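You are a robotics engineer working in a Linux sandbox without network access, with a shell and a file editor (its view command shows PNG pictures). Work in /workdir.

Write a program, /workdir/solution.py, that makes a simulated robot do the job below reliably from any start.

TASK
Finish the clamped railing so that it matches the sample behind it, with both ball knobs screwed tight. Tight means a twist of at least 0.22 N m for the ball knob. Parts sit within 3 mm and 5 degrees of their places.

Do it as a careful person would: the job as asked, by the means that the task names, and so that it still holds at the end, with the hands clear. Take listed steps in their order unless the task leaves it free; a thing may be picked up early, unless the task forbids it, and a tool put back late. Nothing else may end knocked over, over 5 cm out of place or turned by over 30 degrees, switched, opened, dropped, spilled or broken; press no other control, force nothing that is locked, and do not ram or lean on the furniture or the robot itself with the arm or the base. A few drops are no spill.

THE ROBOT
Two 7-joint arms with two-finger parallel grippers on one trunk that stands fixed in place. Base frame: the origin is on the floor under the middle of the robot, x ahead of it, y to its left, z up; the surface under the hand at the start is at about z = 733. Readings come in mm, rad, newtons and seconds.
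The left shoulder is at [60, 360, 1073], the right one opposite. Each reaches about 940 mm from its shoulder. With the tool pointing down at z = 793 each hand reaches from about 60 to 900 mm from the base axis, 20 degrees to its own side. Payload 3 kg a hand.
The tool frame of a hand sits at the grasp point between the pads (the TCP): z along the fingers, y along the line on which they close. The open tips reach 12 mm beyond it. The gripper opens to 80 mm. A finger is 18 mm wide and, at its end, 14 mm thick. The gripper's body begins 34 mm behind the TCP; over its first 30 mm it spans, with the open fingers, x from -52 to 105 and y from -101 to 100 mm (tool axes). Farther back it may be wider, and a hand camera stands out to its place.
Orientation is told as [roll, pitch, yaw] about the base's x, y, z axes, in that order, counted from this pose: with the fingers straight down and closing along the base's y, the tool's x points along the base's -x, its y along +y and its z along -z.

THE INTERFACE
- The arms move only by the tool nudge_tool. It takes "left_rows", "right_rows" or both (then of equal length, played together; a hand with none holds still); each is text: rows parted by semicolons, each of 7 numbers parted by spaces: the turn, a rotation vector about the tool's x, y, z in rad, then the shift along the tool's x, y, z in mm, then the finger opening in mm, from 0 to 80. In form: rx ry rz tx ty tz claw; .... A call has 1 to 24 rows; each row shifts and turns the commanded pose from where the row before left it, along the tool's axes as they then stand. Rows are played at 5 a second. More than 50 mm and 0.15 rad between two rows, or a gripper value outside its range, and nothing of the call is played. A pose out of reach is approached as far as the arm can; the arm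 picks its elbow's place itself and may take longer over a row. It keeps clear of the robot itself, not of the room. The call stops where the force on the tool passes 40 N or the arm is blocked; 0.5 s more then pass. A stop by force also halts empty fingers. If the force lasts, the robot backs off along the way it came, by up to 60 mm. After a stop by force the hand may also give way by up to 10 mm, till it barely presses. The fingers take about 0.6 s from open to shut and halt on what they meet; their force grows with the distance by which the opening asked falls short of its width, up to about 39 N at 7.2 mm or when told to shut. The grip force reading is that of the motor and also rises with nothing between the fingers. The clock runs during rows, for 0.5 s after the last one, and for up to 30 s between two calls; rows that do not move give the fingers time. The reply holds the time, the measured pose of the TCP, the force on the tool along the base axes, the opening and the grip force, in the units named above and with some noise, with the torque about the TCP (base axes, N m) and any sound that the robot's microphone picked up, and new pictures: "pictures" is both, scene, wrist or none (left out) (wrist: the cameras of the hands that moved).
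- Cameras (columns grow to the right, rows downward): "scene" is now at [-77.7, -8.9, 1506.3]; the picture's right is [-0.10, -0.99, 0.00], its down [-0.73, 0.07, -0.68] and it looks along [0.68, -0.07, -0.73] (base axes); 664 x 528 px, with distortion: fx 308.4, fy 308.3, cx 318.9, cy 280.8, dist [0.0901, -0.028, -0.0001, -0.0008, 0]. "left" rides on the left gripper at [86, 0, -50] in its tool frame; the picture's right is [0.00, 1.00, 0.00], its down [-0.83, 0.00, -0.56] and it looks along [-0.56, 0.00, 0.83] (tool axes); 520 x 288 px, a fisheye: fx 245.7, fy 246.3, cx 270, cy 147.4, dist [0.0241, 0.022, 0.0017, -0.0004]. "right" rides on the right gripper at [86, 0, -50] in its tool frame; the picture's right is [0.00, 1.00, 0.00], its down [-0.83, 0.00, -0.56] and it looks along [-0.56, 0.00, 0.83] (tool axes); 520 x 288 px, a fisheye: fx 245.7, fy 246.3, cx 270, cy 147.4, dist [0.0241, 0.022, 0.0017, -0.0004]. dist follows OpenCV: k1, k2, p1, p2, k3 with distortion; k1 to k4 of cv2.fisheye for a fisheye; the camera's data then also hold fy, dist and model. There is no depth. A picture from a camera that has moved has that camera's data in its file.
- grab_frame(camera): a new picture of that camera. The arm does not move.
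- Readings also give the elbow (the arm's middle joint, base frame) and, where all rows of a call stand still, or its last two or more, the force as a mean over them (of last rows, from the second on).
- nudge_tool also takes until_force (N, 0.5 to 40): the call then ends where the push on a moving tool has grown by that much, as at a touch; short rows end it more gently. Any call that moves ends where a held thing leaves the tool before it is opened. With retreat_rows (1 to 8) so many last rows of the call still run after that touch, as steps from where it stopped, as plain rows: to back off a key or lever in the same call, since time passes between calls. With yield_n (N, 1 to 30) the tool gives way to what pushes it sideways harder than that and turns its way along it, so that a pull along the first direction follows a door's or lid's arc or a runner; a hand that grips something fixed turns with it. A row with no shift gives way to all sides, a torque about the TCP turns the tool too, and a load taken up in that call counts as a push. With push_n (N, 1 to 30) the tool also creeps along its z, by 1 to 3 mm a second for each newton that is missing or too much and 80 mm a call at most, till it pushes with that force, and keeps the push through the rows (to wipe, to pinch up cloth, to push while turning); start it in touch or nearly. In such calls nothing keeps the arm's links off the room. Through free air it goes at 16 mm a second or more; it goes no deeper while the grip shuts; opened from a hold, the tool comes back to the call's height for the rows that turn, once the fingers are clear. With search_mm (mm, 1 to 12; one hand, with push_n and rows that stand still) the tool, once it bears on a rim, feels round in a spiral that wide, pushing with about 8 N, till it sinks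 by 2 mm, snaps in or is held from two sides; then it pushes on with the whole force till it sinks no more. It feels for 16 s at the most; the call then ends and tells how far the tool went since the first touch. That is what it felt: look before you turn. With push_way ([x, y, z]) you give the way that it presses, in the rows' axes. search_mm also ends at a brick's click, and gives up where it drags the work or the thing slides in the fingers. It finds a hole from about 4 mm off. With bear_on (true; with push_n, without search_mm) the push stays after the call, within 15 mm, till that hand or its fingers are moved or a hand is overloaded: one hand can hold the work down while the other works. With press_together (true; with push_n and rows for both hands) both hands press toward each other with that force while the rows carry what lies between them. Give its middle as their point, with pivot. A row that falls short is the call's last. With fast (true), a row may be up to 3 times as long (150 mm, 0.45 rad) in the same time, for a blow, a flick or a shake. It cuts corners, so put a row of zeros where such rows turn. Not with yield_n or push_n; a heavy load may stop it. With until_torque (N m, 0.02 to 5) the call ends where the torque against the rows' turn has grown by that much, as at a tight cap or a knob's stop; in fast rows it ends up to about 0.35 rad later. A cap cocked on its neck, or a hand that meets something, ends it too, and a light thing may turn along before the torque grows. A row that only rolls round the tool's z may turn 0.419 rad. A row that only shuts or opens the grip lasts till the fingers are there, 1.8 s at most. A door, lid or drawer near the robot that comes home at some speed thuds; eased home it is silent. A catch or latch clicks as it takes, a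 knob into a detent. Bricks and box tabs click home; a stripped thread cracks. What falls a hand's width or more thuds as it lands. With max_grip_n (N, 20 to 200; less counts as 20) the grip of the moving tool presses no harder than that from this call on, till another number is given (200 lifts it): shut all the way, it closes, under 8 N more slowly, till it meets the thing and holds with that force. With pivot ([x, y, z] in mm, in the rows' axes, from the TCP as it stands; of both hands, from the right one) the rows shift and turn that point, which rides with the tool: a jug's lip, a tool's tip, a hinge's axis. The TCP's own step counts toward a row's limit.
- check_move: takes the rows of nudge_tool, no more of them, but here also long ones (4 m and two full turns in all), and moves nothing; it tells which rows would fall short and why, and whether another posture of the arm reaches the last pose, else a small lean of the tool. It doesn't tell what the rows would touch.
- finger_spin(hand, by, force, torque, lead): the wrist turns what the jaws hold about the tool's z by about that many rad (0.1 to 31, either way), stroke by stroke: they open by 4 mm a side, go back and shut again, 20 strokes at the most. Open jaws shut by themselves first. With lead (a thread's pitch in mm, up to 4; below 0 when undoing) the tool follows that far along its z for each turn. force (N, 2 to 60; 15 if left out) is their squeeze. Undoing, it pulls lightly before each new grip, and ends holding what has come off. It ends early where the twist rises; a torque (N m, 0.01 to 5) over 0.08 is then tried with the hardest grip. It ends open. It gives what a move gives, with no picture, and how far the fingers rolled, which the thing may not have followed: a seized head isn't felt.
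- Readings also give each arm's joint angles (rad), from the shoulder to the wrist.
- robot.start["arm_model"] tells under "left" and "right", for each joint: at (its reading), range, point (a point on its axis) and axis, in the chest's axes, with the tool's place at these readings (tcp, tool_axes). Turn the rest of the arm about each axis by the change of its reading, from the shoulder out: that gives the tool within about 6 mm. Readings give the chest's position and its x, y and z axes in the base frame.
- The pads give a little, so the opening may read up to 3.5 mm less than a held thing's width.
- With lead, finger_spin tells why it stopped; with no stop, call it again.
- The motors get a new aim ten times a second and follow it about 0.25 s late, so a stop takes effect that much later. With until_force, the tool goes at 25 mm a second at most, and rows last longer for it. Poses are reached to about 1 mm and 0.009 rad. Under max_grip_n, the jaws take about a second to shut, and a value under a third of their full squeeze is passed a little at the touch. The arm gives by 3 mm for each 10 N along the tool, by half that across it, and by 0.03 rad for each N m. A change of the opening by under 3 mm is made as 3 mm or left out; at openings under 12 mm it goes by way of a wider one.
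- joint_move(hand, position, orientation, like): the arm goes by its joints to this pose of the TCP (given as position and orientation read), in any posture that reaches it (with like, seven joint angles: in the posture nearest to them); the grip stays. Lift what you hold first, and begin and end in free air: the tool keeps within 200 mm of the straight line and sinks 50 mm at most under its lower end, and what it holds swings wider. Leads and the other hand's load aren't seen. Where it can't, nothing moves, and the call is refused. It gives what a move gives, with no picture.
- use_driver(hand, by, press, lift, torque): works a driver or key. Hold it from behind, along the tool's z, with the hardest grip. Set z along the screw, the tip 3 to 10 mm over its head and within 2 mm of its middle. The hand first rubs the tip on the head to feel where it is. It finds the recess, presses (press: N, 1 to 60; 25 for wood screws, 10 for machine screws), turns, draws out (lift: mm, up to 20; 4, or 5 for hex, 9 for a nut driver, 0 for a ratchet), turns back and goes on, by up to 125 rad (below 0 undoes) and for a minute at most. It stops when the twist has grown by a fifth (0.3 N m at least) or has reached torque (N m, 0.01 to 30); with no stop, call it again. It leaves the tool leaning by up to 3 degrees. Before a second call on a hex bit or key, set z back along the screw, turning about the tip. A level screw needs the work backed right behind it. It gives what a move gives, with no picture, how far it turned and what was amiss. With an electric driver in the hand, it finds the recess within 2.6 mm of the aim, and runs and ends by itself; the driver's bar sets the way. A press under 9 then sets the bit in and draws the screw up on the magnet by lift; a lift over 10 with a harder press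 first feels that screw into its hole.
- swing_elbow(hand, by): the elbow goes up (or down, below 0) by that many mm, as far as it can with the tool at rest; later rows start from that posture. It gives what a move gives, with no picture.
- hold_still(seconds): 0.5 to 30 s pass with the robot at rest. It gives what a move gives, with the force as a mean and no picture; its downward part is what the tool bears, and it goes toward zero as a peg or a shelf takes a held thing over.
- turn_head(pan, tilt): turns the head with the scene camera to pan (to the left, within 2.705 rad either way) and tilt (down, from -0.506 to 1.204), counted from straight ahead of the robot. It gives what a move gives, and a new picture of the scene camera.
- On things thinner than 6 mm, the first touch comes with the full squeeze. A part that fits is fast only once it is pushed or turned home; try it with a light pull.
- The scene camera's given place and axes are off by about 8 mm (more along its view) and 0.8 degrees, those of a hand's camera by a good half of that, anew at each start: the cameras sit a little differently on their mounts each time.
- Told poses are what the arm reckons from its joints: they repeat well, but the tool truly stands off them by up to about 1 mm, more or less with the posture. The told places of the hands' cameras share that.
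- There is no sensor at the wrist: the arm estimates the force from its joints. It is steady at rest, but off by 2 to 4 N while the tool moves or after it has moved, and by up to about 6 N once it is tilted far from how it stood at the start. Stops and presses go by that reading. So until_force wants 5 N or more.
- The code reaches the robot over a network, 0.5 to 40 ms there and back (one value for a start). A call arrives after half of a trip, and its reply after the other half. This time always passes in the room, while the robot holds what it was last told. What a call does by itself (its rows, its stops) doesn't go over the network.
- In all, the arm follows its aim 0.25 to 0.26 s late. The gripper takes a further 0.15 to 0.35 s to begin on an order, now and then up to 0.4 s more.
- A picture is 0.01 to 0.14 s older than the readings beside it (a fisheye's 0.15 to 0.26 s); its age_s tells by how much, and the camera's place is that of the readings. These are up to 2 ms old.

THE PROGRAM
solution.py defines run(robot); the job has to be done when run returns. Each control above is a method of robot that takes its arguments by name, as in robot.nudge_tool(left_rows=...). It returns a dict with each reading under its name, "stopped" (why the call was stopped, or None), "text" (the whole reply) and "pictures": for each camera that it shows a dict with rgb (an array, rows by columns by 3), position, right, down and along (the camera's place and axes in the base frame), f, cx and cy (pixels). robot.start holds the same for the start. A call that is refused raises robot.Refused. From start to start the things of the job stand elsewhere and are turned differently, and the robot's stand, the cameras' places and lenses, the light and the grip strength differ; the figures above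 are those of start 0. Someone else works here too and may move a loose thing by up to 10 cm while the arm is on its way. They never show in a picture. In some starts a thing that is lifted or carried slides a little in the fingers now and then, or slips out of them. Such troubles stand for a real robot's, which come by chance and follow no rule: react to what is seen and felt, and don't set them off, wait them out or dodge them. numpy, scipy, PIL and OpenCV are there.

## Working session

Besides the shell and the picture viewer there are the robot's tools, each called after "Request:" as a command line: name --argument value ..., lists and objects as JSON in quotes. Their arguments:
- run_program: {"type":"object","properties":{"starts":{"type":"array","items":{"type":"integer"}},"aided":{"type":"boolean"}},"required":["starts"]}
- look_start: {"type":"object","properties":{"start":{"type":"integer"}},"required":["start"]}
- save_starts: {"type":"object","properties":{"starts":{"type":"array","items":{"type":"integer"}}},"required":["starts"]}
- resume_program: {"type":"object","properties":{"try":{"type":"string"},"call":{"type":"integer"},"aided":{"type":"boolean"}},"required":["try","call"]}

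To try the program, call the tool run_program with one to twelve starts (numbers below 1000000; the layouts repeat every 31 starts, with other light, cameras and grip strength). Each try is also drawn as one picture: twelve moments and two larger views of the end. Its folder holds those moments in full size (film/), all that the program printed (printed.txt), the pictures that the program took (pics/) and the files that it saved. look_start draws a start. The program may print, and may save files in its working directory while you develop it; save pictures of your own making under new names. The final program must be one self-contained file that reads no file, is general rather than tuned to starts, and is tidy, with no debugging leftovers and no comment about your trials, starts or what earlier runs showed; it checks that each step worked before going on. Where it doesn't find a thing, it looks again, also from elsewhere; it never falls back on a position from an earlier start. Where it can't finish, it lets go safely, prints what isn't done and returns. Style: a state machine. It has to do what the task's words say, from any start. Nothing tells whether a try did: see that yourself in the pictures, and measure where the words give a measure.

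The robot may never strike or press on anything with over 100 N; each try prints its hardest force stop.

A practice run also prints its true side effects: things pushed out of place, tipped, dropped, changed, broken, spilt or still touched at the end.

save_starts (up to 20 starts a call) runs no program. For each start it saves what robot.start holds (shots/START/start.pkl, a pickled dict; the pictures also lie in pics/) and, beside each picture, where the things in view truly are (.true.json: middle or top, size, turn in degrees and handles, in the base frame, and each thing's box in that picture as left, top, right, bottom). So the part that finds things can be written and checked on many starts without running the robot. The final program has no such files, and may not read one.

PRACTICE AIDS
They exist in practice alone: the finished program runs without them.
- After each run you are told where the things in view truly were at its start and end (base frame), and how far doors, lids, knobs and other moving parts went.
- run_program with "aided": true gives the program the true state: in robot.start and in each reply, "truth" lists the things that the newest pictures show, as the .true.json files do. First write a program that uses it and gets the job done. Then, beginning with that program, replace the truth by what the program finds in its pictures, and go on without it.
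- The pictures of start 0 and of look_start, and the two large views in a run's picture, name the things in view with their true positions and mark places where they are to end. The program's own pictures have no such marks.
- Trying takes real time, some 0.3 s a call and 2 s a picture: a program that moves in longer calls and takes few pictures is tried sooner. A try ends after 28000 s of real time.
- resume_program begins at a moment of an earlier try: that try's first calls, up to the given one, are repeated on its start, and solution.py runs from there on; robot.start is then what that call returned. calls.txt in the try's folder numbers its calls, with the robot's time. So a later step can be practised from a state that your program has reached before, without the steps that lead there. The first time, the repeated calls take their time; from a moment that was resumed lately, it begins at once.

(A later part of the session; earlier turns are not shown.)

```bash
cd /workdir; cat dev/src/10_job.py
```

```text
# ---------------------------------------------------------------- the job, as a state machine

class Job:
    """Each state does a step, checks it and returns the next state; a Setback leads to recover.

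    study, survey -> choose -> pick -> carry -> fit -> release or screw -> choose ... -> finish
    On the way: shove and lay_down bring a part to where it can be gripped for its seat.
    After a setback: back_off, set_free and return_to_knob; give_up when nothing more helps.
    """
    MOST_SETBACKS, MOST_STEPS, MOST_VAIN_SURVEYS = 30, 70, 3
    HOVER, PRESS_DEPTH = 12.0, 2.5
    PECKS = np.array([(0, 0), (0, 0), (3.5, 0), (-3.5, 0), (0, 3.5), (0, -3.5)])
    SLIPS = grid((0, -10, 10), (0, -0.2, 0.2, -0.45, 0.45, -0.8, 0.8, -1.2, 1.2, -1.6, 1.6))[1:]
    TIGHT_TWIST, THREAD_PITCH = 0.35, 1.25

    def __init__(self, robot):
        self.rig = Rig(robot)
        self.scene, self.planner = Scene(self.rig), Planner(self.rig.arms)
        self.tactics = Tactics(self.scene, self.planner)
        self.step = self.held = self.helper = None
        self.setbacks = self.steps_taken = self.vain_surveys = 0

    # ------------------------------------------------------------ looking

    def study(self):
        """Finds the frame, calibrates the cameras on it, reads the sample and finds the parts."""
        self.scene.park()
        self.scene.locate()
        views = self.scene.table_views(close_ups=True)
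        balance(views, self.scene.frame)
        self.scene.calibrate(views)
        self.scene.read_pattern(views)
        self.scene.take_stock(views)
        return self.choose if self.scene.all_found() else self.survey

    def survey(self):
        """Looks over the table again, and from other distances as long as something is missing."""
        self.scene.park()
        views = []
        for distance in (330, 240, 440):
            views += self.scene.table_views(distance=distance)
            self.scene.take_stock(views)
            if self.scene.all_found():
                break
        return self.choose

    def choose(self):
        scene, rig = self.scene, self.rig
        scene.park()
        self.step = self.helper = None
        self.steps_taken += 1
        if self.steps_taken > self.MOST_STEPS:
            return self.give_up
        view = rig.look("scene")
        if not self.vain_surveys and any(scene.gone(thing, [view]) for thing in scene.loose + scene.fitted()):
            self.vain_surveys += 1
            return self.survey
        for seat in scene.seats:
            if seat.shape is KNOB and seat.part and not seat.tight:
                return self.return_to_knob
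        if not scene.open_seats():
            return self.finish
        terrain = scene.terrain()
        for step in self.tactics.steps():
            if self.feasible(step, terrain):
                self.step, self.vain_surveys = step, 0
                return self.pick if step.stroke is None else self.shove
        self.vain_surveys += 1
        self.planner.failed.clear()
        return self.survey if self.vain_surveys <= self.MOST_VAIN_SURVEYS else self.give_up

    def feasible(self, step, terrain):
        """Whether the arm can do a step, from where it is or else after it has swung round to face the part."""
        rig, hold = self.rig, step.hold
        stops = approach_stops(hold.tool)
        if step.stroke is not None:
            stops += [*shifted(hold.tool, step.stroke), shifted(hold.tool, step.stroke[-1] + 93 * UP)]
        for start in (None, rig.facing(hold.hand, hold.tool)):
            if rig.reaches(hold.hand, stops, terrain, opening=hold.opening, start=start):
                step.start = start
                return True
        return False

    # ------------------------------------------------------------ taking hold

    def home_in(self):
        """Brings the hand to just over its hold, correcting it by two pictures; gives the hold's tool pose."""
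        scene, rig, part, hold = self.scene, self.rig, self.step.part, self.step.hold
        hand, tool, planned = hold.hand, hold.tool, part.pose
        self.planner.failed.append((hand, tool))
        if self.step.start:
            rig.swing(hand, *self.step.start)
        if not rig.travel(hand, approach_stops(tool)[0], scene.terrain(), opening=hold.opening):
            raise Setback(f"there is no way to the {part.shape.name}")
        views = []
        for options in ({"until_force": 15}, {}):
            views.append(rig.look(hand))
            if not scene.refit(part, views):
                raise Setback(f"the {part.shape.name} is no longer where it was")
            self.check_neighbours(part, views[-1])
            if apart(part.shape, part.pose, planned) > 8:
                self.planner.failed.pop()
                return None
            tool = aligning(part.shape, planned, part.pose) @ hold.tool
            if rig.glide(hand, approach_stops(tool)[1], **options):
                raise Setback(f"the hand met something over the {part.shape.name}")
        return tool

    def check_neighbours(self, part, view):
        """A part that was missed once, as in glare, and then found in the same place is not doubted again."""
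        for other in self.scene.loose:
            near = other is not part and np.linalg.norm(place(other.pose) - place(part.pose)) < 250
            if near and not other.doubted and self.scene.gone(other, [view]):
                other.doubted = True
                raise Setback(f"a {other.shape.name} is not seen where it was")

    def pick(self):
        rig, part, hold = self.rig, self.step.part, self.step.hold
        hand, tool = hold.hand, self.home_in()
        if tool is None:
            return self.choose
        if rig.glide(hand, tool, until_force=10) and rig.miss(hand, tool) > 4:
            raise Setback(f"the fingers met something beside the {part.shape.name}")
        rig.grip(hand, *np.arange(hold.opening, hold.grip.width, -5), 0)
        if not rig.holding(hand):
            raise Setback(f"the fingers shut beside the {part.shape.name}")
        self.scene.take(part)
        self.held = inverse(hold.tool) @ hold.part_pose
        high, near, _ = approach_stops(rig.aims[hand])
        stopped = rig.glide(hand, near, until_force=20) or rig.glide(hand, high)
        if stopped:
            raise Setback(f"the {part.shape.name} did not come up: {stopped}")
        self.measure(self.own_views())
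        self.planner.failed.pop()
        return self.carry

    def shove(self):
        """Moves the fingertips on or behind a baluster: it slides lengthwise and rolls crosswise."""
        scene, rig, step, part = self.scene, self.rig, self.step, self.step.part
        hand, start = step.hold.hand, self.home_in()
        if start is None:
            return self.choose
        part.shoves += 1
        if step.hold.grip.track:
            rig.glide(hand, shifted(start, 5 * UP), until_force=15)
            if not rig.glide(hand, shifted(start, -11 * UP), (1.5, 0.05), until_force=8) or rig.miss(hand, start) > 5:
                raise Setback(f"the fingertips did not find the top of the {part.shape.name}")
            start = shifted(rig.aims[hand], -self.PRESS_DEPTH * UP)
        elif rig.glide(hand, start, until_force=10) and rig.miss(hand, start) > 3:
            raise Setback(f"the fingertips did not get behind the {part.shape.name}")
        arm = rig.arms[hand]
        course = arm.course(shifted(start, np.vstack([np.zeros(3), step.stroke, step.stroke[-1] + 12 * UP])))
        rig.play(hand, [start, *arm.poses(steps_along(course, 4, 0.05))], until_force=20)
        share = np.linalg.norm((place(rig.aims[hand]) - place(start))[:2]) / np.linalg.norm(step.stroke[-1])
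        self.rise(hand, 83)
        before, views = part.pose, [rig.look(hand)]
        for lag in (0.9, 0.5, 0):
            part.pose = shifted(before, lag * share * step.shift)
            if scene.refit(part, views, (14, 8, 5, 3, 2), 0.2):
                if apart(part.shape, part.pose, before) > 3:
                    self.planner.failed.pop()
                return self.choose
        raise Setback(f"the {part.shape.name} did not follow the fingertips")

    def own_views(self):
        """A picture of the held part by the hand's camera; of one held askew, also by the head's."""
        hold = self.step.hold
        return [self.rig.look(name) for name in [hold.hand] + ["scene"] * bool(hold.grip.skew)]

    def measure(self, views):
        """Finds how the held part lies in the hand, also after it has slid or swung; False if the views don't tell."""
        part, hold = self.step.part, self.step.hold
        self.check_held()
        tool, others = views[0].told @ inverse(self.rig.mounts[hold.hand]), self.scene.things()
        ball, skew = part.shape is KNOB, hold.grip.skew
        shift, twist = [1.5, 0.7, 0.3 if ball else 1.5], [0.008, 0.015 if ball else 0.05, 0.1 if skew else 0.008]

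        def fitted(slide, swing, roll):
            lengthwise = pose(slide * np.eye(3)[2 if part.shape.round else 0])
            guess = tool @ pose(rotation=turn([0, swing, roll])) @ self.held @ lengthwise
            return fit_shape(part.shape, guess, views, others, grip_prior(tool, guess, shift, twist), (8, 5, 3, 2))

        rolled = np.unique(skew * np.array([0, -0.5, -1, 0.5]))
        best = max((fitted(0, 0, roll) for roll in rolled), key=lambda fit: fit.count)
        for slide, swing in self.SLIPS:
            if best.support < 0.72 and not ball:
                fit = fitted(slide, swing, 0)
                best = fit if fit.support > max(0.6, best.support + 0.1) and fit.count > 1.2 * best.count else best
        seen = best.support > 0.55 and best.error < 3 and not (ball and apart(KNOB, best.pose, tool @ self.held) > 4)
        if seen:
            self.held = inverse(tool) @ best.pose
        part.pose = tool @ self.held
        return seen

    def check_held(self):
        if not self.rig.holding(self.step.hold.hand):
            raise Setback(f"the {self.step.part.shape.name} has left the fingers")

    # ------------------------------------------------------------ putting down

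    def grip_in_use(self):
        width = self.rig.width(self.step.hold.hand) + 1
        return replace(self.step.hold.grip, tool=inverse(self.held), width=width, merit=0)

    def carry(self):
        """Takes the part over its seat; if it has none or cannot get there, over a free spot of the table."""
        rig, step, terrain = self.rig, self.step, self.scene.terrain()
        hand, shape, grip = step.hold.hand, step.part.shape, self.grip_in_use()
        load = carried(self.held, shape.cloud)

        def goes_to(goal, lift, tries):
            for hold in self.planner.holds(shape, goal, terrain, [grip], [hand], tries):
                over = shifted(hold.tool, lift * UP)
                if rig.reaches(hand, [over, hold.tool], terrain, load):
                    step.hold = replace(hold, grip=step.hold.grip)
                    return rig.travel(hand, over, terrain, load)
            return False

        if step.seat and goes_to(self.scene.frame @ step.seat.local, step.seat.entry + self.HOVER, 12):
            return self.fit
        step.seat = None
        for _, spot in self.tactics.stations(step.part, [replace(step.hold, grip=grip)]):
            if goes_to(spot, 30, 2):
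                return self.lay_down
        raise Setback(f"there is no place for the {shape.name}")

    def straighten(self, goal, lift):
        """Moves the hand so that the part hangs lift mm over a pose; gives how far it was off."""
        rig, part, hand = self.rig, self.step.part, self.step.hold.hand
        over = shifted(goal, lift * UP)
        change, off = aligning(part.shape, part.pose, over), apart(part.shape, part.pose, over)
        aim = change @ rig.aims[hand]
        if not self.scene.terrain().room(carried(shifted(aim, -lift * UP), body_cloud(hand))):
            raise Setback(f"the {part.shape.name} lies too far askew in the fingers")
        if off > 0.5 and rig.glide(hand, aim):
            raise Setback(f"the {part.shape.name} met something")
        part.pose = rig.tool(hand) @ self.held
        return off

    def lower(self, height, force):
        """Lowers the part till it bears; gives how far it then is over a height."""
        rig, part, hand = self.rig, self.step.part, self.step.hold.hand
        rig.glide(hand, shifted(rig.aims[hand], (height - 3 - part.pose[2, 3]) * UP), (5, 0.05), until_force=force)
        self.check_held()
        part.pose = rig.tool(hand) @ self.held
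        return part.pose[2, 3] - height

    def let_go(self):
        rig, hand = self.rig, self.step.hold.hand
        rig.grip(hand, rig.width(hand) + 4, max(self.step.hold.opening, rig.width(hand) + 7))
        self.held = None
        high, near, _ = approach_stops(rig.aims[hand])
        if rig.glide(hand, near, until_force=15) or rig.glide(hand, high):
            raise Setback("the hand caught on something as it left")

    def lay_down(self):
        scene, rig, part, hold = self.scene, self.rig, self.step.part, self.step.hold
        self.measure(self.own_views())
        self.straighten(hold.part_pose, 30)
        if self.lower(hold.part_pose[2, 3], 8) > 12:
            raise Setback(f"something is in the way under the {part.shape.name}")
        self.let_go()
        part.pose, part.laid = hold.part_pose, True
        scene.loose.append(part)
        if not scene.refit(part, [rig.look(hold.hand)]):
            raise Setback(f"the {part.shape.name} did not stay where it was laid")
        return self.choose

    # ------------------------------------------------------------ fitting

    def close_views(self):
        """Pictures of the part in work by the working hand and, where it finds a place to look from, the other."""
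        scene, rig, part, hand = self.scene, self.rig, self.step.part, self.step.hold.hand
        views, tool = [rig.look(hand)], rig.tool(hand)
        if self.helper:
            views.append(rig.look(self.helper))
        elif view := scene.side_view(other_hand(hand), part, hand_boxes(tool, 40), tool[:3, 1]):
            self.helper = other_hand(hand)
            views.append(view)
        return scene.anchor(views, None if part in scene.fitted() else part)

    def fit(self):
        """Lines the part up over its seat by sight and lowers it; tries again, and beside, if it stays high."""
        rig, part, seat, hand = self.rig, self.step.part, self.step.seat, self.step.hold.hand
        lift, across = seat.entry + self.HOVER, unit(rig.aims[hand][:3, 1] * [1, 1, 0])
        for peck in self.PECKS @ np.array([np.cross(across, UP), across]):
            goal = shifted(self.step.hold.part_pose, peck)
            for _ in range(3):
                part.pose = rig.tool(hand) @ self.held
                seen = self.measure(self.close_views())
                if self.straighten(goal, lift) < 5 or not seen:
                    break
            above = self.lower(goal[2, 3], 15 if part.shape is RAIL else 10)
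            if part.shape is KNOB and self.on_stud(above):
                return self.screw
            if part.shape is not KNOB and above < 5.5:
                return self.release
            self.rise(hand, goal[2, 3] + lift - (rig.tool(hand) @ self.held)[2, 3])
        raise Setback(f"the {part.shape.name} does not go into its place")

    def on_stud(self, above):
        """Whether the knob has sunk onto the start of its thread; where it bears on the stud's rim, it feels for it."""
        rig, hand = self.rig, self.step.hold.hand
        if not 9 <= above < 17:
            return 3 < above < 9
        before = place(rig.tool(hand))[2]
        felt = rig.play(hand, [], push_n=10, search_mm=5)
        self.check_held()
        return "sank" in (felt or "") and 2 < above - before + place(rig.tool(hand))[2] < 11.5

    def rise(self, hand, height):
        """Lifts a hand gently; as the force reading jumps when a load comes off, one stop does not end it."""
        goal = shifted(self.rig.aims[hand], height * UP)
        if all(self.rig.glide(hand, goal, until_force=20) for _ in range(3)):
            raise Setback(f"the {hand} hand is caught")

    def confirm(self):
        """Checks by sight that the part sits in its seat."""
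        part, views = self.step.part, self.close_views()
        fit = fit_shape(part.shape, part.pose, views, self.scene.things(part), near_prior(part.pose, 2, 0.02),
                        (8, 5, 3, 2))
        if fit.support < 0.55 or apart(part.shape, fit.pose, part.pose) > 4:
            raise Setback(f"the {part.shape.name} does not sit in its place")

    def release(self):
        part, seat = self.step.part, self.step.seat
        self.let_go()
        seat.part, part.pose = part, self.scene.frame @ seat.local
        self.confirm()
        return self.choose

    def screw(self):
        """Turns the knob down its stud till the twist has twice reached the mark."""
        rig, part, seat, hand = self.rig, self.step.part, self.step.seat, self.step.hold.hand
        seat.part, part.pose, self.held = part, self.scene.frame @ seat.local, None
        marks = 0
        for _ in range(10):
            reply = rig.call("finger_spin", hand=hand, by=14, force=15, torque=self.TIGHT_TWIST, lead=self.THREAD_PITCH)
            rig.settle_aim(hand, rig.tool(hand))
            rig.openings[hand] = rig.width(hand)
            why = reply["stopped"] or ""
            marks = marks + 1 if "torque asked" in why else 0
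            if marks == 2 or "nothing" in why:
                break
        self.let_go()
        self.confirm()
        if marks < 2:
            raise Setback("the ball knob does not come tight")
        seat.tight = True
        return self.choose

    def return_to_knob(self):
        """Takes a hand back to a knob that is on its stud but not known to be tight."""
        scene, rig = self.scene, self.rig
        seat = next(seat for seat in scene.seats if seat.shape is KNOB and seat.part and not seat.tight)
        for hold in self.planner.holds(KNOB, seat.part.pose, scene.terrain(seat.part), fitting_grips(seat)):
            if rig.reaches(hold.hand, approach_stops(hold.tool), scene.terrain()):
                self.step = Step(seat.part, hold, seat)
                high, _, tool = approach_stops(hold.tool)
                rig.travel(hold.hand, high, scene.terrain(), opening=hold.opening)
                if rig.glide(hold.hand, tool, until_force=10):
                    raise Setback("the fingers met something beside the ball knob")
                return self.screw
        raise Setback("there is no way back to the ball knob")

    # ------------------------------------------------------------ ending

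    def finish(self):
        print("The railing is finished and both ball knobs are tight.")
        return None

    def recover(self, setback):
        print(f"Setback: {setback}.")
        self.setbacks += 1
        if not self.scene.seats:
            return self.study if self.setbacks < 3 else self.give_up
        return self.back_off

    def back_off(self):
        """Puts down what the hand still holds, opens it unless it is shut on nothing, and lifts it clear."""
        rig, step = self.rig, self.step
        if step:
            hand = step.hold.hand
            rig.grip(hand, rig.openings[hand])
            if self.held is not None and rig.holding(hand):
                step.part.troubles += 1
                if step.part.troubles <= 3:
                    self.rise(hand, 40)
                    if self.helper:
                        rig.park(self.helper, self.scene.terrain())
                    step.seat = self.helper = None
                    self.measure(self.own_views())
                    return self.carry if step.part.troubles == 1 else self.set_free
                rig.glide(hand, shifted(rig.aims[hand], -400 * UP), until_force=8)
            self.step = self.held = None
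            if rig.width(hand) > 2:
                rig.grip(hand, max(rig.width(hand) + 10, 30))
            high, near, _ = approach_stops(rig.aims[hand])
            if not rig.glide(hand, near, until_force=20):
                rig.glide(hand, high, until_force=20)
        return self.survey if self.setbacks < self.MOST_SETBACKS else self.give_up

    def set_free(self):
        """Lowers a part that hangs badly onto a free spot of the table, as it hangs."""
        rig, part, hand, terrain = self.rig, self.step.part, self.step.hold.hand, self.scene.terrain()
        load, start = carried(self.held, part.shape.cloud), rig.aims[hand]
        cloud = np.concatenate([load, hand_cloud(hand, 80)])
        lowest = carried(start, cloud)[:, 2].min()
        spots, room = self.planner.free_spots(part.shape, part.shape in BALUSTERS, self.scene.frame, terrain)
        shifts = np.unique(place(spots[room == room.max(initial=0)]), axis=0) - place(start @ self.held)
        shifts[:, 2] = TABLE + 4 - lowest
        for shift in sorted(shifts, key=np.linalg.norm)[:40]:
            over, down = shifted(start, shift + 60 * UP), shifted(start, shift)
            if terrain.room(carried(down, cloud)) and rig.reaches(hand, [over, down], terrain, load):
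                rig.travel(hand, over, terrain, load)
                rig.glide(hand, shifted(down, -7 * UP), (5, 0.05), until_force=8)
                self.let_go()
                return self.survey
        raise Setback(f"there is no free spot for the {part.shape.name}")

    def give_up(self):
        seats = self.scene.seats
        left = [f"a {seat.shape.name} is not in its place" for seat in seats if not seat.part]
        left += ["a ball knob is not tight" for seat in seats if seat.shape is KNOB and seat.part and not seat.tight]
        print("Not done: " + ("; ".join(left) if seats else "the frame and the sample were not made out") + ".")
        try:
            self.scene.park()
        except Setback as setback:
            print(f"The hands are not both clear: {setback}.")
        return None


def run(robot):
    job = Job(robot)
    state = job.study
    while state:
        try:
            state = state()
        except Setback as setback:
            state = job.recover(setback)
```

```bash
cd /workdir; cat dev/S.py; cat dev/t18.py; cat dev/src/05_arm.py
```

```text
import sys,pickle,json,time,glob; sys.path.insert(0,'/workdir/dev')
import build
import os
open(f'/tmp/sol_dev{os.getpid()}','w').write(build.source()); os.replace(f'/tmp/sol_dev{os.getpid()}','/tmp/sol_dev.py'); sys.dont_write_bytecode=True; sys.path.insert(0,'/tmp')
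from sol_dev import *
import sol_dev
np.set_printoptions(suppress=True,linewidth=200,precision=2)
NOBOX=solids([])
def overlay(view,items,boxes=(),sc=3,crop=None,reach=2.5):
    im=np.clip(view.rgb*150,0,255); im=(255*(im/255)**0.75).astype(np.uint8)[...,::-1]
    im=cv2.resize(im,None,fx=sc,fy=sc,interpolation=cv2.INTER_CUBIC); allp=[]
    for shape,at in items:
        e=find_edges(view,shape,at,boxes,reach)
        if not len(e.points): continue
        px=view.project(carried(at,e.points))[0]; allp.append(px)
        for p,t,w,d in zip(px,e.targets,e.weights,e.due):
            cv2.circle(im,tuple(((p+.5)*sc).astype(int)),1,(0,255,0) if w>.3 else (0,0,255) if d else (255,128,0),-1)
            if w>.3: cv2.line(im,tuple(((p+.5)*sc).astype(int)),tuple(((t+.5)*sc).astype(int)),(0,255,255),1)
    if crop is not None and allp:
        p=np.concatenate(allp); a=np.maximum(p.min(0)-crop,0)*sc; b=(p.max(0)+crop)*sc; im=im[int(a[1]):int(b[1]),int(a[0]):int(b[0])]
    return im[::-1,::-1].copy() if view.fisheye else im
def sheet(ims,path='/workdir/dev/a.png',W=1900):
    rows=[];cur=[];w=0
    for i in ims:
        if cur and w+i.shape[1]>W: rows.append(cur);cur=[];w=0
        cur.append(i); w+=i.shape[1]+4
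    rows.append(cur); out=[]
    for r in rows:
        H=max(i.shape[0] for i in r); x=np.hstack([cv2.copyMakeBorder(i,0,H-i.shape[0]+4,0,4,0) for i in r]); out.append(x)
    Wm=max(o.shape[1] for o in out); cv2.imwrite(path,np.vstack([cv2.copyMakeBorder(o,0,0,0,Wm-o.shape[1],0) for o in out]))
def true_thing(t):
    n=t['name']; c=np.array(t['centre'],float); yaw=np.radians(t['yaw']); tilt=np.radians(t['tilt'])
    if n=='top rail': return Thing(RAIL,pose(c,yawed(yaw)))
    R=yawed(yaw)@turn([tilt,0,0])
    if n.startswith('ball'): return Thing(KNOB,pose(c+4*R[:,2],R))
    return Thing(VASE if n.startswith('brown') else BOBBIN,pose(c,R))
def start(s): return pickle.load(open(f'/workdir/shots/{s}/start.pkl','rb'))
def arms_of(st):
    chest=pose(st['chest position'],np.array(st['chest axes']).T)
    return {h:Arm(st['arm_model'][h],chest) for h in HANDS}
def truth(s):
    d={}
    for c in('scene','left','right'):
        for t in json.load(open(f'/workdir/shots/{s}/pics/000_{c}.true.json'))['things']: d[tuple(t['centre'])]=t
    ts=list(d.values()); te=sorted([x['centre'] for x in ts if x['name'].startswith('teal')])
    x0,y0=te[0][0]+30,te[0][1]+310
    F=pose([x0,y0,769],yawed(np.pi/2))
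    parts=[true_thing(t) for t in ts if t['name'].split()[0] in('brown','teal','top','ball')]
    fixed=[Thing(FRAME,F),Thing(LONG_RACK,pose([x0,y0+310,743])),Thing(SHORT_RACK,pose([x0+5,y0-310,743])),Thing(SAMPLE,pose([x0+260,y0,827],yawed(np.pi/2)))]
    return F,parts,fixed
def load_views(s):
    f=sorted(glob.glob(f'/workdir/runs/*_start{s}/views.pkl'))[-1]; d=pickle.load(open(f,'rb'))
    class R: start=d['start']
    rig=Rig(R); out=[]
    for t,n,p,b,r in d['views']: rig.readings.update(r); out.append((t,n,rig.view(n,p),r))
    return rig,out
def found(s):
    return [Thing(getattr(sol_dev,n),p) for n,p in pickle.load(open(f'/tmp/found{s}.pkl','rb'))]
def gs(h): return f"{h.hand[0]}({h.grip.along},{np.degrees(h.grip.pitch):.0f},t{np.degrees(np.arcsin(h.tool[2,1])):.0f}{',k%.0f'%np.degrees(h.grip.skew) if h.grip.skew else ''})o{h.opening:.0f}s{h.score:.1f}"
def with_sample(th):
    sm=[t for t in th if t.shape is SAMPLE]
    if sm and not any(t.shape is VASE and np.linalg.norm(place(t.pose)-place(sm[0].pose))<200 and upright(t.pose) and t.pose[2,3]>880 for t in th):
        th=th+[Thing(sh,sm[0].pose@pose([x,0,75])) for x,sh in zip(SLOT_X,[VASE,BOBBIN,VASE,BOBBIN,VASE])]
    return th
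def things_of(b):
    if isinstance(b,list): return [Thing(getattr(sol_dev,n),p) for n,p in b]
    P,H=b; out=[]; i=0
    while i<len(H):
        if np.allclose(H[i],VASE.halves[0],atol=.3):
            sh=VASE if H[i+2,2]>25 else BOBBIN; n=8 if sh is VASE else 9
        else:
            sh=next(sh for sh in(FRAME,SAMPLE,KNOB,RAIL,LONG_RACK,SHORT_RACK) if len(H)-i>=len(sh.halves) and np.allclose(H[i:i+len(sh.halves)],sh.halves,atol=1)); n=len(sh.halves)
        out.append(Thing(sh,P[i]@inverse(sh.middles[0]))); i+=n
    return with_sample(out)
class Dump:
    def __init__(s,run):
        f=sorted(glob.glob(f'/workdir/runs/*{run}/dump.pkl'))[-1]; s.d=pickle.load(open(f,'rb')); s.cams={}
        for n,(w,o) in s.d['cams'].items(): c=s.cams[n]=Camera(np.ones(6),w); c.adjust(o)
    def view(s,k):
        n,p,png,told,b=s.d['views'][k]; return View(dict(p,rgb=cv2.imdecode(png,1)),told,s.cams[n],b)
    def fit(s,k):
        n,g,p,vs,b=s.d['fits'][k]; b=things_of(b); return getattr(sol_dev,n),g,p,[s.view(i) for i in vs],b
    def show(s,*ks,sc=1.8,crop=None,guess=False):
        ims=[]
        for k in ks:
            sh,g,p,vs,b=s.fit(k); ims+=[overlay(v,[(sh,g if guess else p)],b,sc=sc,crop=crop) for v in vs]
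        sheet(ims)
    def job(s,k):
        n,c,F,fx,lo,se,r=s.d['states'][k]; j=Job(type('R',(),{'start':s.d['start']})); j.rig.readings.update(r); j.rig.aims={h:j.rig.tool(h) for h in HANDS}
        sc=j.scene; sc.frame=F; sc.surveyed=True; sc.fixtures=with_sample([Thing(getattr(sol_dev,n),p) for n,p in fx]); sc.loose=[Thing(getattr(sol_dev,n),p,l) for n,p,l in lo]
        sc.seats=railing_seats([(VASE,True),(BOBBIN,True)]*2+[(VASE,True)])
        for seat,(f,t) in zip(sc.seats,se): seat.part=Thing(seat.shape,F@seat.local) if f else None; seat.tight=t
        return j
def offline_job(s):
    j=Job(type('R',(),{'start':start(s)})); th=found(s); sc=j.scene; sc.frame=th[0].pose; sc.surveyed=True
    sc.fixtures=[t for t in th if t.shape in(FRAME,SAMPLE,LONG_RACK,SHORT_RACK)]; sc.loose=[t for t in th if t not in sc.fixtures]; sc.fixtures=with_sample(sc.fixtures)
    sc.seats=railing_seats([(VASE,True),(BOBBIN,True)]*2+[(VASE,True)]); return j
def teleport(j,h,tool,q=None):
    r=j.rig; q=r.arms[h].solve(tool[None])[0][0] if q is None else q
    r.readings.update({h+'_position':place(tool),h+'_orientation':Rotation.from_matrix(axes(tool)@TOOL_DOWN).as_euler('xyz'),h+'_joint angles':q}); r.aims[h]=tool
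# offline dry run of the whole plan (no physics)
from S import *
def dry(s):
    j=offline_job(s); sc,rig=j.scene,j.rig; out=[]; hist=[]; nm={VASE:'VASE',BOBBIN:'BOBBIN',KNOB:'KNOB',RAIL:'RAIL'}; t0=time.time()
    def travel(hand,goal,terrain,load=None,opening=None):
        p=rig.route(hand,goal,terrain,load,opening)
        if p is None: return False
        teleport(j,hand,goal,rig.arms[hand].follow(rig.joints(hand),p)[-1]); return True
    rig.travel=travel
    for it in range(35):
        for h in HANDS: teleport(j,h,rig.rest_pose(h)); rig.readings[h+'_gripper_width']=80
        if not sc.open_seats(): out.append('DONE'); break
        hist.append([(nm[t.shape],t.pose,t.laid) for t in sc.loose]); pickle.dump(hist,open(f'/tmp/hist{s}.pkl','wb'))
        T=sc.terrain(); step=next((st for st in j.tactics.steps() if j.feasible(st,T)),None)
        if step is None: out.append('STUCK'); break
        if os.environ.get('V'): print('  ',out[-1:],f'{time.time()-t0:.0f}s',flush=True)
        j.step=step; h=step.hold; tag=step.part.shape.name[:2]+gs(h); out+=['^']*bool(step.start)
        if step.stroke is not None: step.part.pose=shifted(step.part.pose,step.shift); step.part.shoves+=1; out.append(f'SHOVE{step.shift[:2].round()}'+tag); continue
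        step.start and teleport(j,h.hand,*step.start); travel(h.hand,approach_stops(h.tool)[0],T); sc.loose.remove(step.part); j.held=inverse(h.tool)@h.part_pose; rig.readings[h.hand+'_gripper_width']=h.grip.width-1
        want=step.seat
        try: n=j.carry().__name__
        except Setback as e: out.append(tag+'!!'+str(e)); break
        if n=='fit': step.seat.part=step.part; step.part.pose=sc.frame@step.seat.local; out.append((tag if h.score<1 or step.hold.score<0.5 else tag[:3])+(f'>{step.hold.score:.1f}' if step.hold.score<0.5 else '>'))
        else: step.part.pose=step.hold.part_pose; step.part.laid=True; sc.loose.append(step.part); out.append((tag if h.score<1 else tag[:3])+('_NOSEAT' if want else '_'))
    print(s,' '.join(out),f'{time.time()-t0:.0f}s',flush=True)
for s in map(int,sys.argv[1:]): dry(s)
# ---------------------------------------------------------------- room to move in

LINK_GAP = 6.0


class Terrain:
    """The heights of things over the table, once for each of several margins round them."""
    MARGINS = np.array([1, 2.5, 4, 7, 12, 20, 35])
    CORNER, CELLS = np.array([200, -1000]), np.array([1000, 1900])

    def __init__(self, things):
        self.boxes = solids(things)
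        self.heights = np.full((len(self.MARGINS), *self.CELLS), 15, np.uint16)
        ring = yawed(np.linspace(0, 2 * np.pi, 16, endpoint=False))[:, :2, 0]
        corners = [carried(t.pose, piece.corners) for t in things for piece in t.shape.pieces]
        for points in sorted(corners, key=lambda c: c[:, 2].max()):
            foot = cv2.convexHull((points[:, :2] - self.CORNER).astype(np.float32))
            for margin, layer in zip(self.MARGINS, self.heights):
                wide = (foot + (margin - 0.5) * ring).reshape(-1, 2)[:, ::-1]
                height = 10 * max(points[:, 2].max() - TABLE + margin, 1.5)
                cv2.fillConvexPoly(layer, cv2.convexHull(np.round(wide * 8).astype(np.int32)), height, shift=3)

    def room(self, clouds):
        """The widest margin that each cloud of points keeps from the things; 0 where it touches."""
        cells = np.clip(np.round(clouds[..., :2] - self.CORNER).astype(np.int32), 0, self.CELLS - 1)
        index = (cells[..., 0] * self.CELLS[1] + cells[..., 1]).reshape(-1, clouds.shape[-2])
        heights = 10 * (clouds[..., 2] - TABLE).reshape(index.shape)
        room, left = np.zeros(len(index)), np.arange(len(index))
        for margin, layer in zip(self.MARGINS, self.heights):
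            left = left[(heights[left] > layer.ravel()[index[left]]).all(1)]
            room[left] = margin
        return room.reshape(clouds.shape[:-2])

    def link_room(self, links):
        """How far the balls that stand for an arm's links keep from the things and the table."""
        room = links[..., 2] - TABLE
        for box, half in zip(*self.boxes):
            if box[2, 3] + np.abs(box[2, :3]) @ half > links[..., 2].min(initial=np.inf) - 100:
                outside = np.maximum(np.abs((links - place(box)) @ axes(box)) - half, 0)
                room = np.minimum(room, np.linalg.norm(outside, axis=-1))
        return (room - Arm.BALLS[:, -1]).min(-1)


# ---------------------------------------------------------------- an arm

class Arm:
    """Predicts the postures that the arm takes when its tool is led along a path."""
    NEUTRAL = np.array([0, -0.2, 0, 2.2, 0, 1.15, 0])
    STRETCHED_ELBOW = 0.62
    # Offsets from the wrist toward the elbow, the bulge of the forearm, the tool's axis and its tip; radius.
    BALLS = np.array([(384, 0, 0, 0, 65), (300, 0, 0, 0, 62), (230, 0, 0, 0, 60), (170, 25, 0, 0, 58),
                      (110, 65, 0, 0, 48), (55, 82, 0, 0, 46), (0, 85, 0, 0, 54), (0, 40, 0, 0, 52), (0, 0, 0, 0, 52),
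                      (0, 0, 44, 0, 50), (0, 0, 88, -40, 48), (0, 0, 88, 10, 50), (0, 0, 88, 60, 48)])

    def __init__(self, model, chest):
        self.zero, self.limits = np.array(model["at"]), np.array(model["range"])
        self.limits[3, 0] = self.STRETCHED_ELBOW
        self.points = carried(chest, np.array(model["point"]))
        self.axes = unit(np.array(model["axis"]) @ axes(chest).T)
        self.tool = chest @ pose(model["tcp"], np.array(model["tool_axes"]).T)
        self.skews = np.cross(np.eye(3), self.axes[:, None])
        self.shoulder = self.points[0]
        self.neutral = np.append(self.NEUTRAL[:6], self.limits[6].mean())
        tool, _, joint_axes = self.forward(self.neutral[None])
        self.middle_yaw = np.arctan2(-tool[0, 1, 0], -tool[0, 0, 0])
        self.yaw_signs = np.sign(joint_axes[0, [0, 6], 2])

    def forward(self, joints):
        """Tool poses, and a point on and the direction of each joint's axis."""
        rotation, shift = np.tile(np.eye(3), (len(joints), 1, 1)), np.zeros((len(joints), 3))
        points, directions = np.empty((2, len(joints), 7, 3))
        angles = (joints - self.zero).T[:, :, None, None]
        for k, (skew, sine, cosine) in enumerate(zip(self.skews, np.sin(angles), np.cos(angles))):
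            points[:, k], directions[:, k] = rotation @ self.points[k] + shift, rotation @ self.axes[k]
            rotation = rotation @ (np.eye(3) + sine * skew + (1 - cosine) * (skew @ skew))
            shift = points[:, k] - rotation @ self.points[k]
        return pose(shift, rotation) @ self.tool, points, directions

    def approach(self, joints, goals, rounds):
        """Least joint motion toward the goal poses; also gives how far off they remain, in mm."""
        for _ in range(rounds):
            tools, points, directions = self.forward(joints)
            twist = np.cross(axes(tools), axes(goals), axis=1).sum(2) / 2
            error = np.concatenate([(place(goals) - place(tools)) / 1000, twist], 1)
            slopes = np.concatenate([np.cross(directions, place(tools)[:, None] - points) / 1000, directions], 2)
            damped = np.swapaxes(slopes, 1, 2) @ slopes + 2e-5 * np.eye(6)
            step = (slopes @ np.linalg.solve(damped, error[..., None]))[..., 0]
            joints = joints + step / np.maximum(1, np.abs(step).max(1, keepdims=True) / 0.35)
        return joints, np.linalg.norm(error * [1000, 1000, 1000, 200, 200, 200], axis=1)

    def slack(self, joints):
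        return np.minimum(joints - self.limits[:, 0], self.limits[:, 1] - joints).min(-1)

    def links(self, joints):
        """The middles of the balls that stand for the forearm and the wrist."""
        tools, points, directions = self.forward(joints)
        wrist, tip, side = points[:, 5], tools[:, :3, 2], np.sign(self.shoulder[1])
        across = unit(np.cross(tip, np.cross(place(tools) - wrist, tip)))
        ways = [side * directions[:, 4], -side * directions[:, 5], across, tip]
        return wrist[:, None] + self.BALLS[:, :4] @ np.stack(ways, 1)

    def bearing(self, positions):
        return np.arctan2(positions[..., 1] - self.shoulder[1], positions[..., 0] - self.shoulder[0])

    def course(self, tools):
        """Poses as position, lean from straight down, and yaw within the wrist's range."""
        lean = shortest_turn(-UP, tools[..., :3, 2])
        level = turn(-lean) @ axes(tools)
        middle = self.middle_yaw + self.bearing(place(tools))
        yaw = middle + wrapped(np.arctan2(-level[..., 1, 0], -level[..., 0, 0]) - middle)
        return np.concatenate([place(tools), lean[..., :2], yaw[..., None]], -1)

    def rough_yaw(self, joints, course):
        """The tool's yaw as the wrist's joints tell it, which says on which side of its range the wrist is."""
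        return self.middle_yaw + self.bearing(course) + self.yaw_signs[1] * (joints[6] - self.neutral[6] + joints[4])

    @staticmethod
    def poses(course):
        lean = np.concatenate([course[..., 3:5], 0 * course[..., :1]], -1)
        return pose(course[..., :3], turn(lean) @ yawed(course[..., 5]) @ TOOL_DOWN)

    def drawn_in(self, course, height):
        """About the same yaw with the tool straight down at an easy reach, where it can roll freely."""
        out = course[..., :2] - self.shoulder[:2]
        easy = course.copy()
        easy[..., :2] = self.shoulder[:2] + unit(out) * np.clip(np.linalg.norm(out, axis=-1, keepdims=True), 400, 620)
        middle = self.middle_yaw + self.bearing(course)
        easy[..., 2], easy[..., 3:5], easy[..., 5] = height, 0, np.clip(course[..., 5], middle - 2.6, middle + 2.6)
        return easy

    def solve(self, tools):
        """Postures for poses, as reached from the neutral one, and their slack (below 0: out of reach)."""
        goal = self.course(tools)
        easy, bearing = self.drawn_in(goal, 1000), self.bearing(goal)
        joints = np.tile(self.neutral, (len(goal), 1))
        joints[:, [0, 6]] += self.yaw_signs * np.stack([bearing, easy[:, 5] - bearing - self.middle_yaw], 1)
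        for share in np.linspace(0, 1, 7):
            joints, _ = self.approach(joints, self.poses(easy + share * (goal - easy)), 2)
        joints, miss = self.approach(joints, tools, 4)
        return joints, np.where(miss < 1, self.slack(joints), -1)

    def follow(self, joints, path):
        """The postures along a path, or None where the arm cannot keep to it."""
        least, postures = min(0.02, self.slack(joints) - 0.03), [joints[None]]
        for goal in path:
            posture, miss = self.approach(postures[-1], goal[None], 3)
            if miss[0] > 3 or self.slack(posture[0]) < least or np.abs(posture - postures[-1]).max() > 0.5:
                return None
            postures.append(posture)
        return np.concatenate(postures[1:])


def steps_along(corners, stride, twist):
    """A course through some corners, cut into steps of at most stride mm and twist rad."""
    steps = []
    for a, b in zip(corners, corners[1:]):
        spin = np.linalg.norm(b[3:5] - a[3:5]) + abs(b[5] - a[5])
        count = int(np.ceil(max(np.linalg.norm(b[:3] - a[:3]) / stride, spin / twist)))
        steps += [a + (b - a) * k / count for k in range(1, count + 1)]
    return np.array(steps or corners[-1:])


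def clear_of_arm(links, tools, other_arm):
    """Whether an arm's links and hand keep away from the points along the other arm."""
    own = np.concatenate([links, carried(tools, np.array([[0, -60, -60], [0, 60, -60], [60, 0, -40]]))], 1)
    return np.linalg.norm(own[:, :, None] - other_arm, axis=-1).min((1, 2)) > 170


def find_route(arm, joints, start, goal, cloud, terrain, other_arm, pace):
    """The shortest of some ways up, over and down that the arm can follow with room all round."""
    first, last = arm.course(start), arm.course(goal)
    first[5] += 2 * np.pi * np.round((arm.rough_yaw(joints, first) - first[5]) / (2 * np.pi))
    lowest = max(first[2], last[2])

    def raised(course, height):
        return np.concatenate([course[:2], [max(height, course[2])], course[3:]])

    ways = [[first, last]]
    for height in [lowest, lowest + 40] + [h for h in (920, 1000, 1070, 1130, 1200) if h > lowest + 60]:
        for up, down in itertools.product((height, first[2] + 40, 0), (height, last[2] + 40, 0)):
            ends = raised(first, min(up, height)), raised(last, min(down, height))
            easy = arm.drawn_in(first, height), arm.drawn_in(last, height)
            ways += [[first, ends[0], *middle, ends[1], last] for middle in ([], easy[:1], easy[1:], easy)]
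    distinct = {np.round(steps_along(way, 60, 0.3), 1).tobytes(): way for way in ways}
    fallback = None
    for way in sorted(distinct.values(), key=lambda way: len(steps_along(way, 20, 0.06))):
        fine = steps_along(way, 16, 0.08)
        passing = np.minimum(*(np.abs((fine - end) * [1, 1, 0, 200, 200, 200]).max(1) for end in (first, last)))
        clouds = carried(arm.poses(fine), cloud)
        room = np.minimum(terrain.room(clouds), clouds[..., 2].min(1) - TABLE)
        if (room < np.minimum(7, passing / 4 - 1)).any():
            continue
        roomy = (room >= np.minimum(20, passing / 4 - 1)).all()
        if fallback is not None and not roomy:
            continue
        path = arm.poses(steps_along(way, *pace))
        postures = arm.follow(joints, path)
        if postures is None:
            continue
        links = arm.links(postures)
        if (terrain.link_room(links) > LINK_GAP).all() and clear_of_arm(links, path, other_arm)[len(path) // 8:].all():
            if roomy:
                return path
            fallback = path
    return fallback
```

```bash
cd /workdir; ls runs/037_start1110 | head; wc -l runs/037_start1110/calls.txt; ls runs | grep -E "start(25|56|1017|1079|1110|2040|87)$"; cat dev/tail_log.py | head -120; cat dev/lg.sh
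```

```text
calls.txt
film
film.png
pics
printed.txt
solution.py
494 runs/037_start1110/calls.txt
014_start25
021_start25
022_start25
025_start25
026_start25
027_start25
027_start56
027_start87
028_start1017
031_start2040
035_start1079
037_start1110
import pickle as _pk, time as _tm
np.set_printoptions(suppress=True,linewidth=200,precision=1)
_LOG=[]; _V=[]; _J={}
_init=Rig.__init__
def _init2(self,robot): _J['start']=robot.start; _init(self,robot)
Rig.__init__=_init2
def _log(*a):
    t=_J['job'].rig.readings.get('time_s',0) if 'job' in _J else 0
    with open('log.txt','a') as f: f.write(f"[{t:.0f}s c{_J.get('calls',0)}] "+' '.join(str(x) for x in a)+'\n')
def _gs(h): return f"{h.hand[0]}({h.grip.along},{np.degrees(h.grip.pitch):.0f},t{np.degrees(np.arcsin(h.tool[2,1])):.0f}{',k%.0f'%np.degrees(h.grip.skew) if h.grip.skew else ''})o{h.opening:.0f}s{h.score:.1f}"
_NAMES={FRAME:'FRAME',SAMPLE:'SAMPLE',VASE:'VASE',BOBBIN:'BOBBIN',KNOB:'KNOB',RAIL:'RAIL',LONG_RACK:'LONG_RACK',SHORT_RACK:'SHORT_RACK'}
_call=Rig.call
def _call2(self,control,**a):
    _J['calls']=_J.get('calls',0)+1
    r=_call(self,control,**a)
    if r.get('stopped') or control=='finger_spin' or r.get('sound') or r.get('sounds'):
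        h=a.get('hand') or ('left' if 'left_rows' in a else 'right')
        _log('   ',control,h,{k:v for k,v in a.items() if 'rows' not in k and k!='hand'},'->',r.get('stopped'),np.array(r[h+'_position']),'F',np.array(r[h+'_contact_force']),'w',r[h+'_gripper_width'],r.get('fingers rolled',''),r.get('sound',''),r.get('sounds',''))
    return r
Rig.call=_call2
_view=Rig.view
def _view2(self,name,picture):
    v=_view(self,name,picture); v.index=len(_V)
    _V.append((name,{k:x for k,x in picture.items() if k!='rgb'},cv2.imencode('.png',np.asarray(picture['rgb']))[1],v.told,v.robot_boxes)); return v
Rig.view=_view2
_FITS=[]
_fit=fit_shape
def fit_shape(shape,guess,views,boxes,prior,*a,**k):
    f=_fit(shape,guess,views,boxes,prior,*a,**k)
    import sys; who=sys._getframe(1).f_code.co_name
    if who in('refit','fitted','confirm','anchor','calibrate'):
        _FITS.append((_NAMES[shape],guess,f.pose,[v.index for v in views],[(_NAMES[t.shape],t.pose) for t in boxes]))
        _log(f'      fit#{len(_FITS)-1}',who,_NAMES[shape],[v.index for v in views],f'sup {f.support:.2f} n {f.count} err {f.error:.1f} moved',place(f.pose)-place(guess),f'{apart(shape,f.pose,guess):.1f}')
    return f
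_gone=Scene.gone
def _gone2(self,thing,views):
    g=_gone(self,thing,views)
    if g: _FITS.append((_NAMES[thing.shape],thing.pose,thing.pose,[v.index for v in views],[(_NAMES[t.shape],t.pose) for t in self.things(thing)])); _log(f'      GONE fit#{len(_FITS)-1}',thing.shape.name,place(thing.pose),[v.index for v in views])
    return g
Scene.gone=_gone2
_glide=Rig.glide
def _glide2(self,hand,goal,*a,**k):
    import sys; r=_glide(self,hand,goal,*a,**k)
    if sys._getframe(1).f_code.co_name=='shove': _log('      glide',place(goal),'at',place(self.tool(hand)),'F',np.array(self.readings[f'{hand}_contact_force']))
    return r
Rig.glide=_glide2
_hi=Job.home_in
def _hi2(self):
    r=_hi(self); h=self.step.hold.hand; q=self.rig.joints(h); a=self.rig.arms[h]
    if self.step.stroke is not None or self.step.start: _log('    q',np.round(q,2).tolist(),'solve',np.round(a.solve(self.rig.tool(h)[None])[0][0],2).tolist())
    return r
Job.home_in=_hi2
_lower=Job.lower
def _lower2(self,*a):
    r=_lower(self,*a); _log('    lower ->',round(r,1)); return r
Job.lower=_lower2
def run(robot):
    job,first=restore(robot) if 'restore' in globals() else (Job(robot),'study')
    _J['job']=job; state=getattr(job,first); states=[]
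    try:
        while state:
            n=state.__name__; st=job.step; t0=_tm.process_time()
            _log(n.upper(),*((st.part.shape.name,place(st.part.pose),_gs(st.hold),'seat' if st.seat else '','SWING' if st.start else '',(st.stroke[-1],st.shift) if st.stroke is not None else '') if st and n in('pick','shove','fit','lay_down') else ()))
            sc=job.scene; states.append((n,_J.get('calls',0),sc.frame,[(_NAMES[t.shape],t.pose) for t in sc.fixtures],[(_NAMES[t.shape],t.pose,t.laid) for t in sc.loose],[(s.part is not None,s.tight) for s in sc.seats],{k:x for k,x in job.rig.readings.items() if k not in('pictures','text')}))
            try: state=state()
            except Setback as e: _log('SETBACK',e); state=job.recover(e)
            if _tm.process_time()-t0>15: _log(f'    cpu {_tm.process_time()-t0:.0f}')
    finally:
        _pk.dump({'views':_V,'fits':_FITS,'states':states,'cams':{n:(c.white,c.offset) for n,c in job.rig.cameras.items()},'start':dict(job.rig.readings,**_J['start'])},open('dump.pkl','wb'))
# lg.sh run fromcall tocall
awk -v a=$2 -v b=$3 '{match($0,/c[0-9]+\]/); c=substr($0,RSTART+1,RLENGTH-2)+0; if($0~/ fitted /){if(c==last)next; last=c}; if(c>=a&&c<=b)print}' /workdir/runs/$1/log.txt | grep -v ' anchor ' | sed 's/stopped in row//; s/the force on the tool.*got/FORCE/; s/; the commanded pose is now the measured one//; s/   */ /g; s/nudge_tool //; s/it sank and bears again, or is held from two sides/SANK/; s/ (left hand)//; s/ (right hand)//' | cut -c1-${4:-170}
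```

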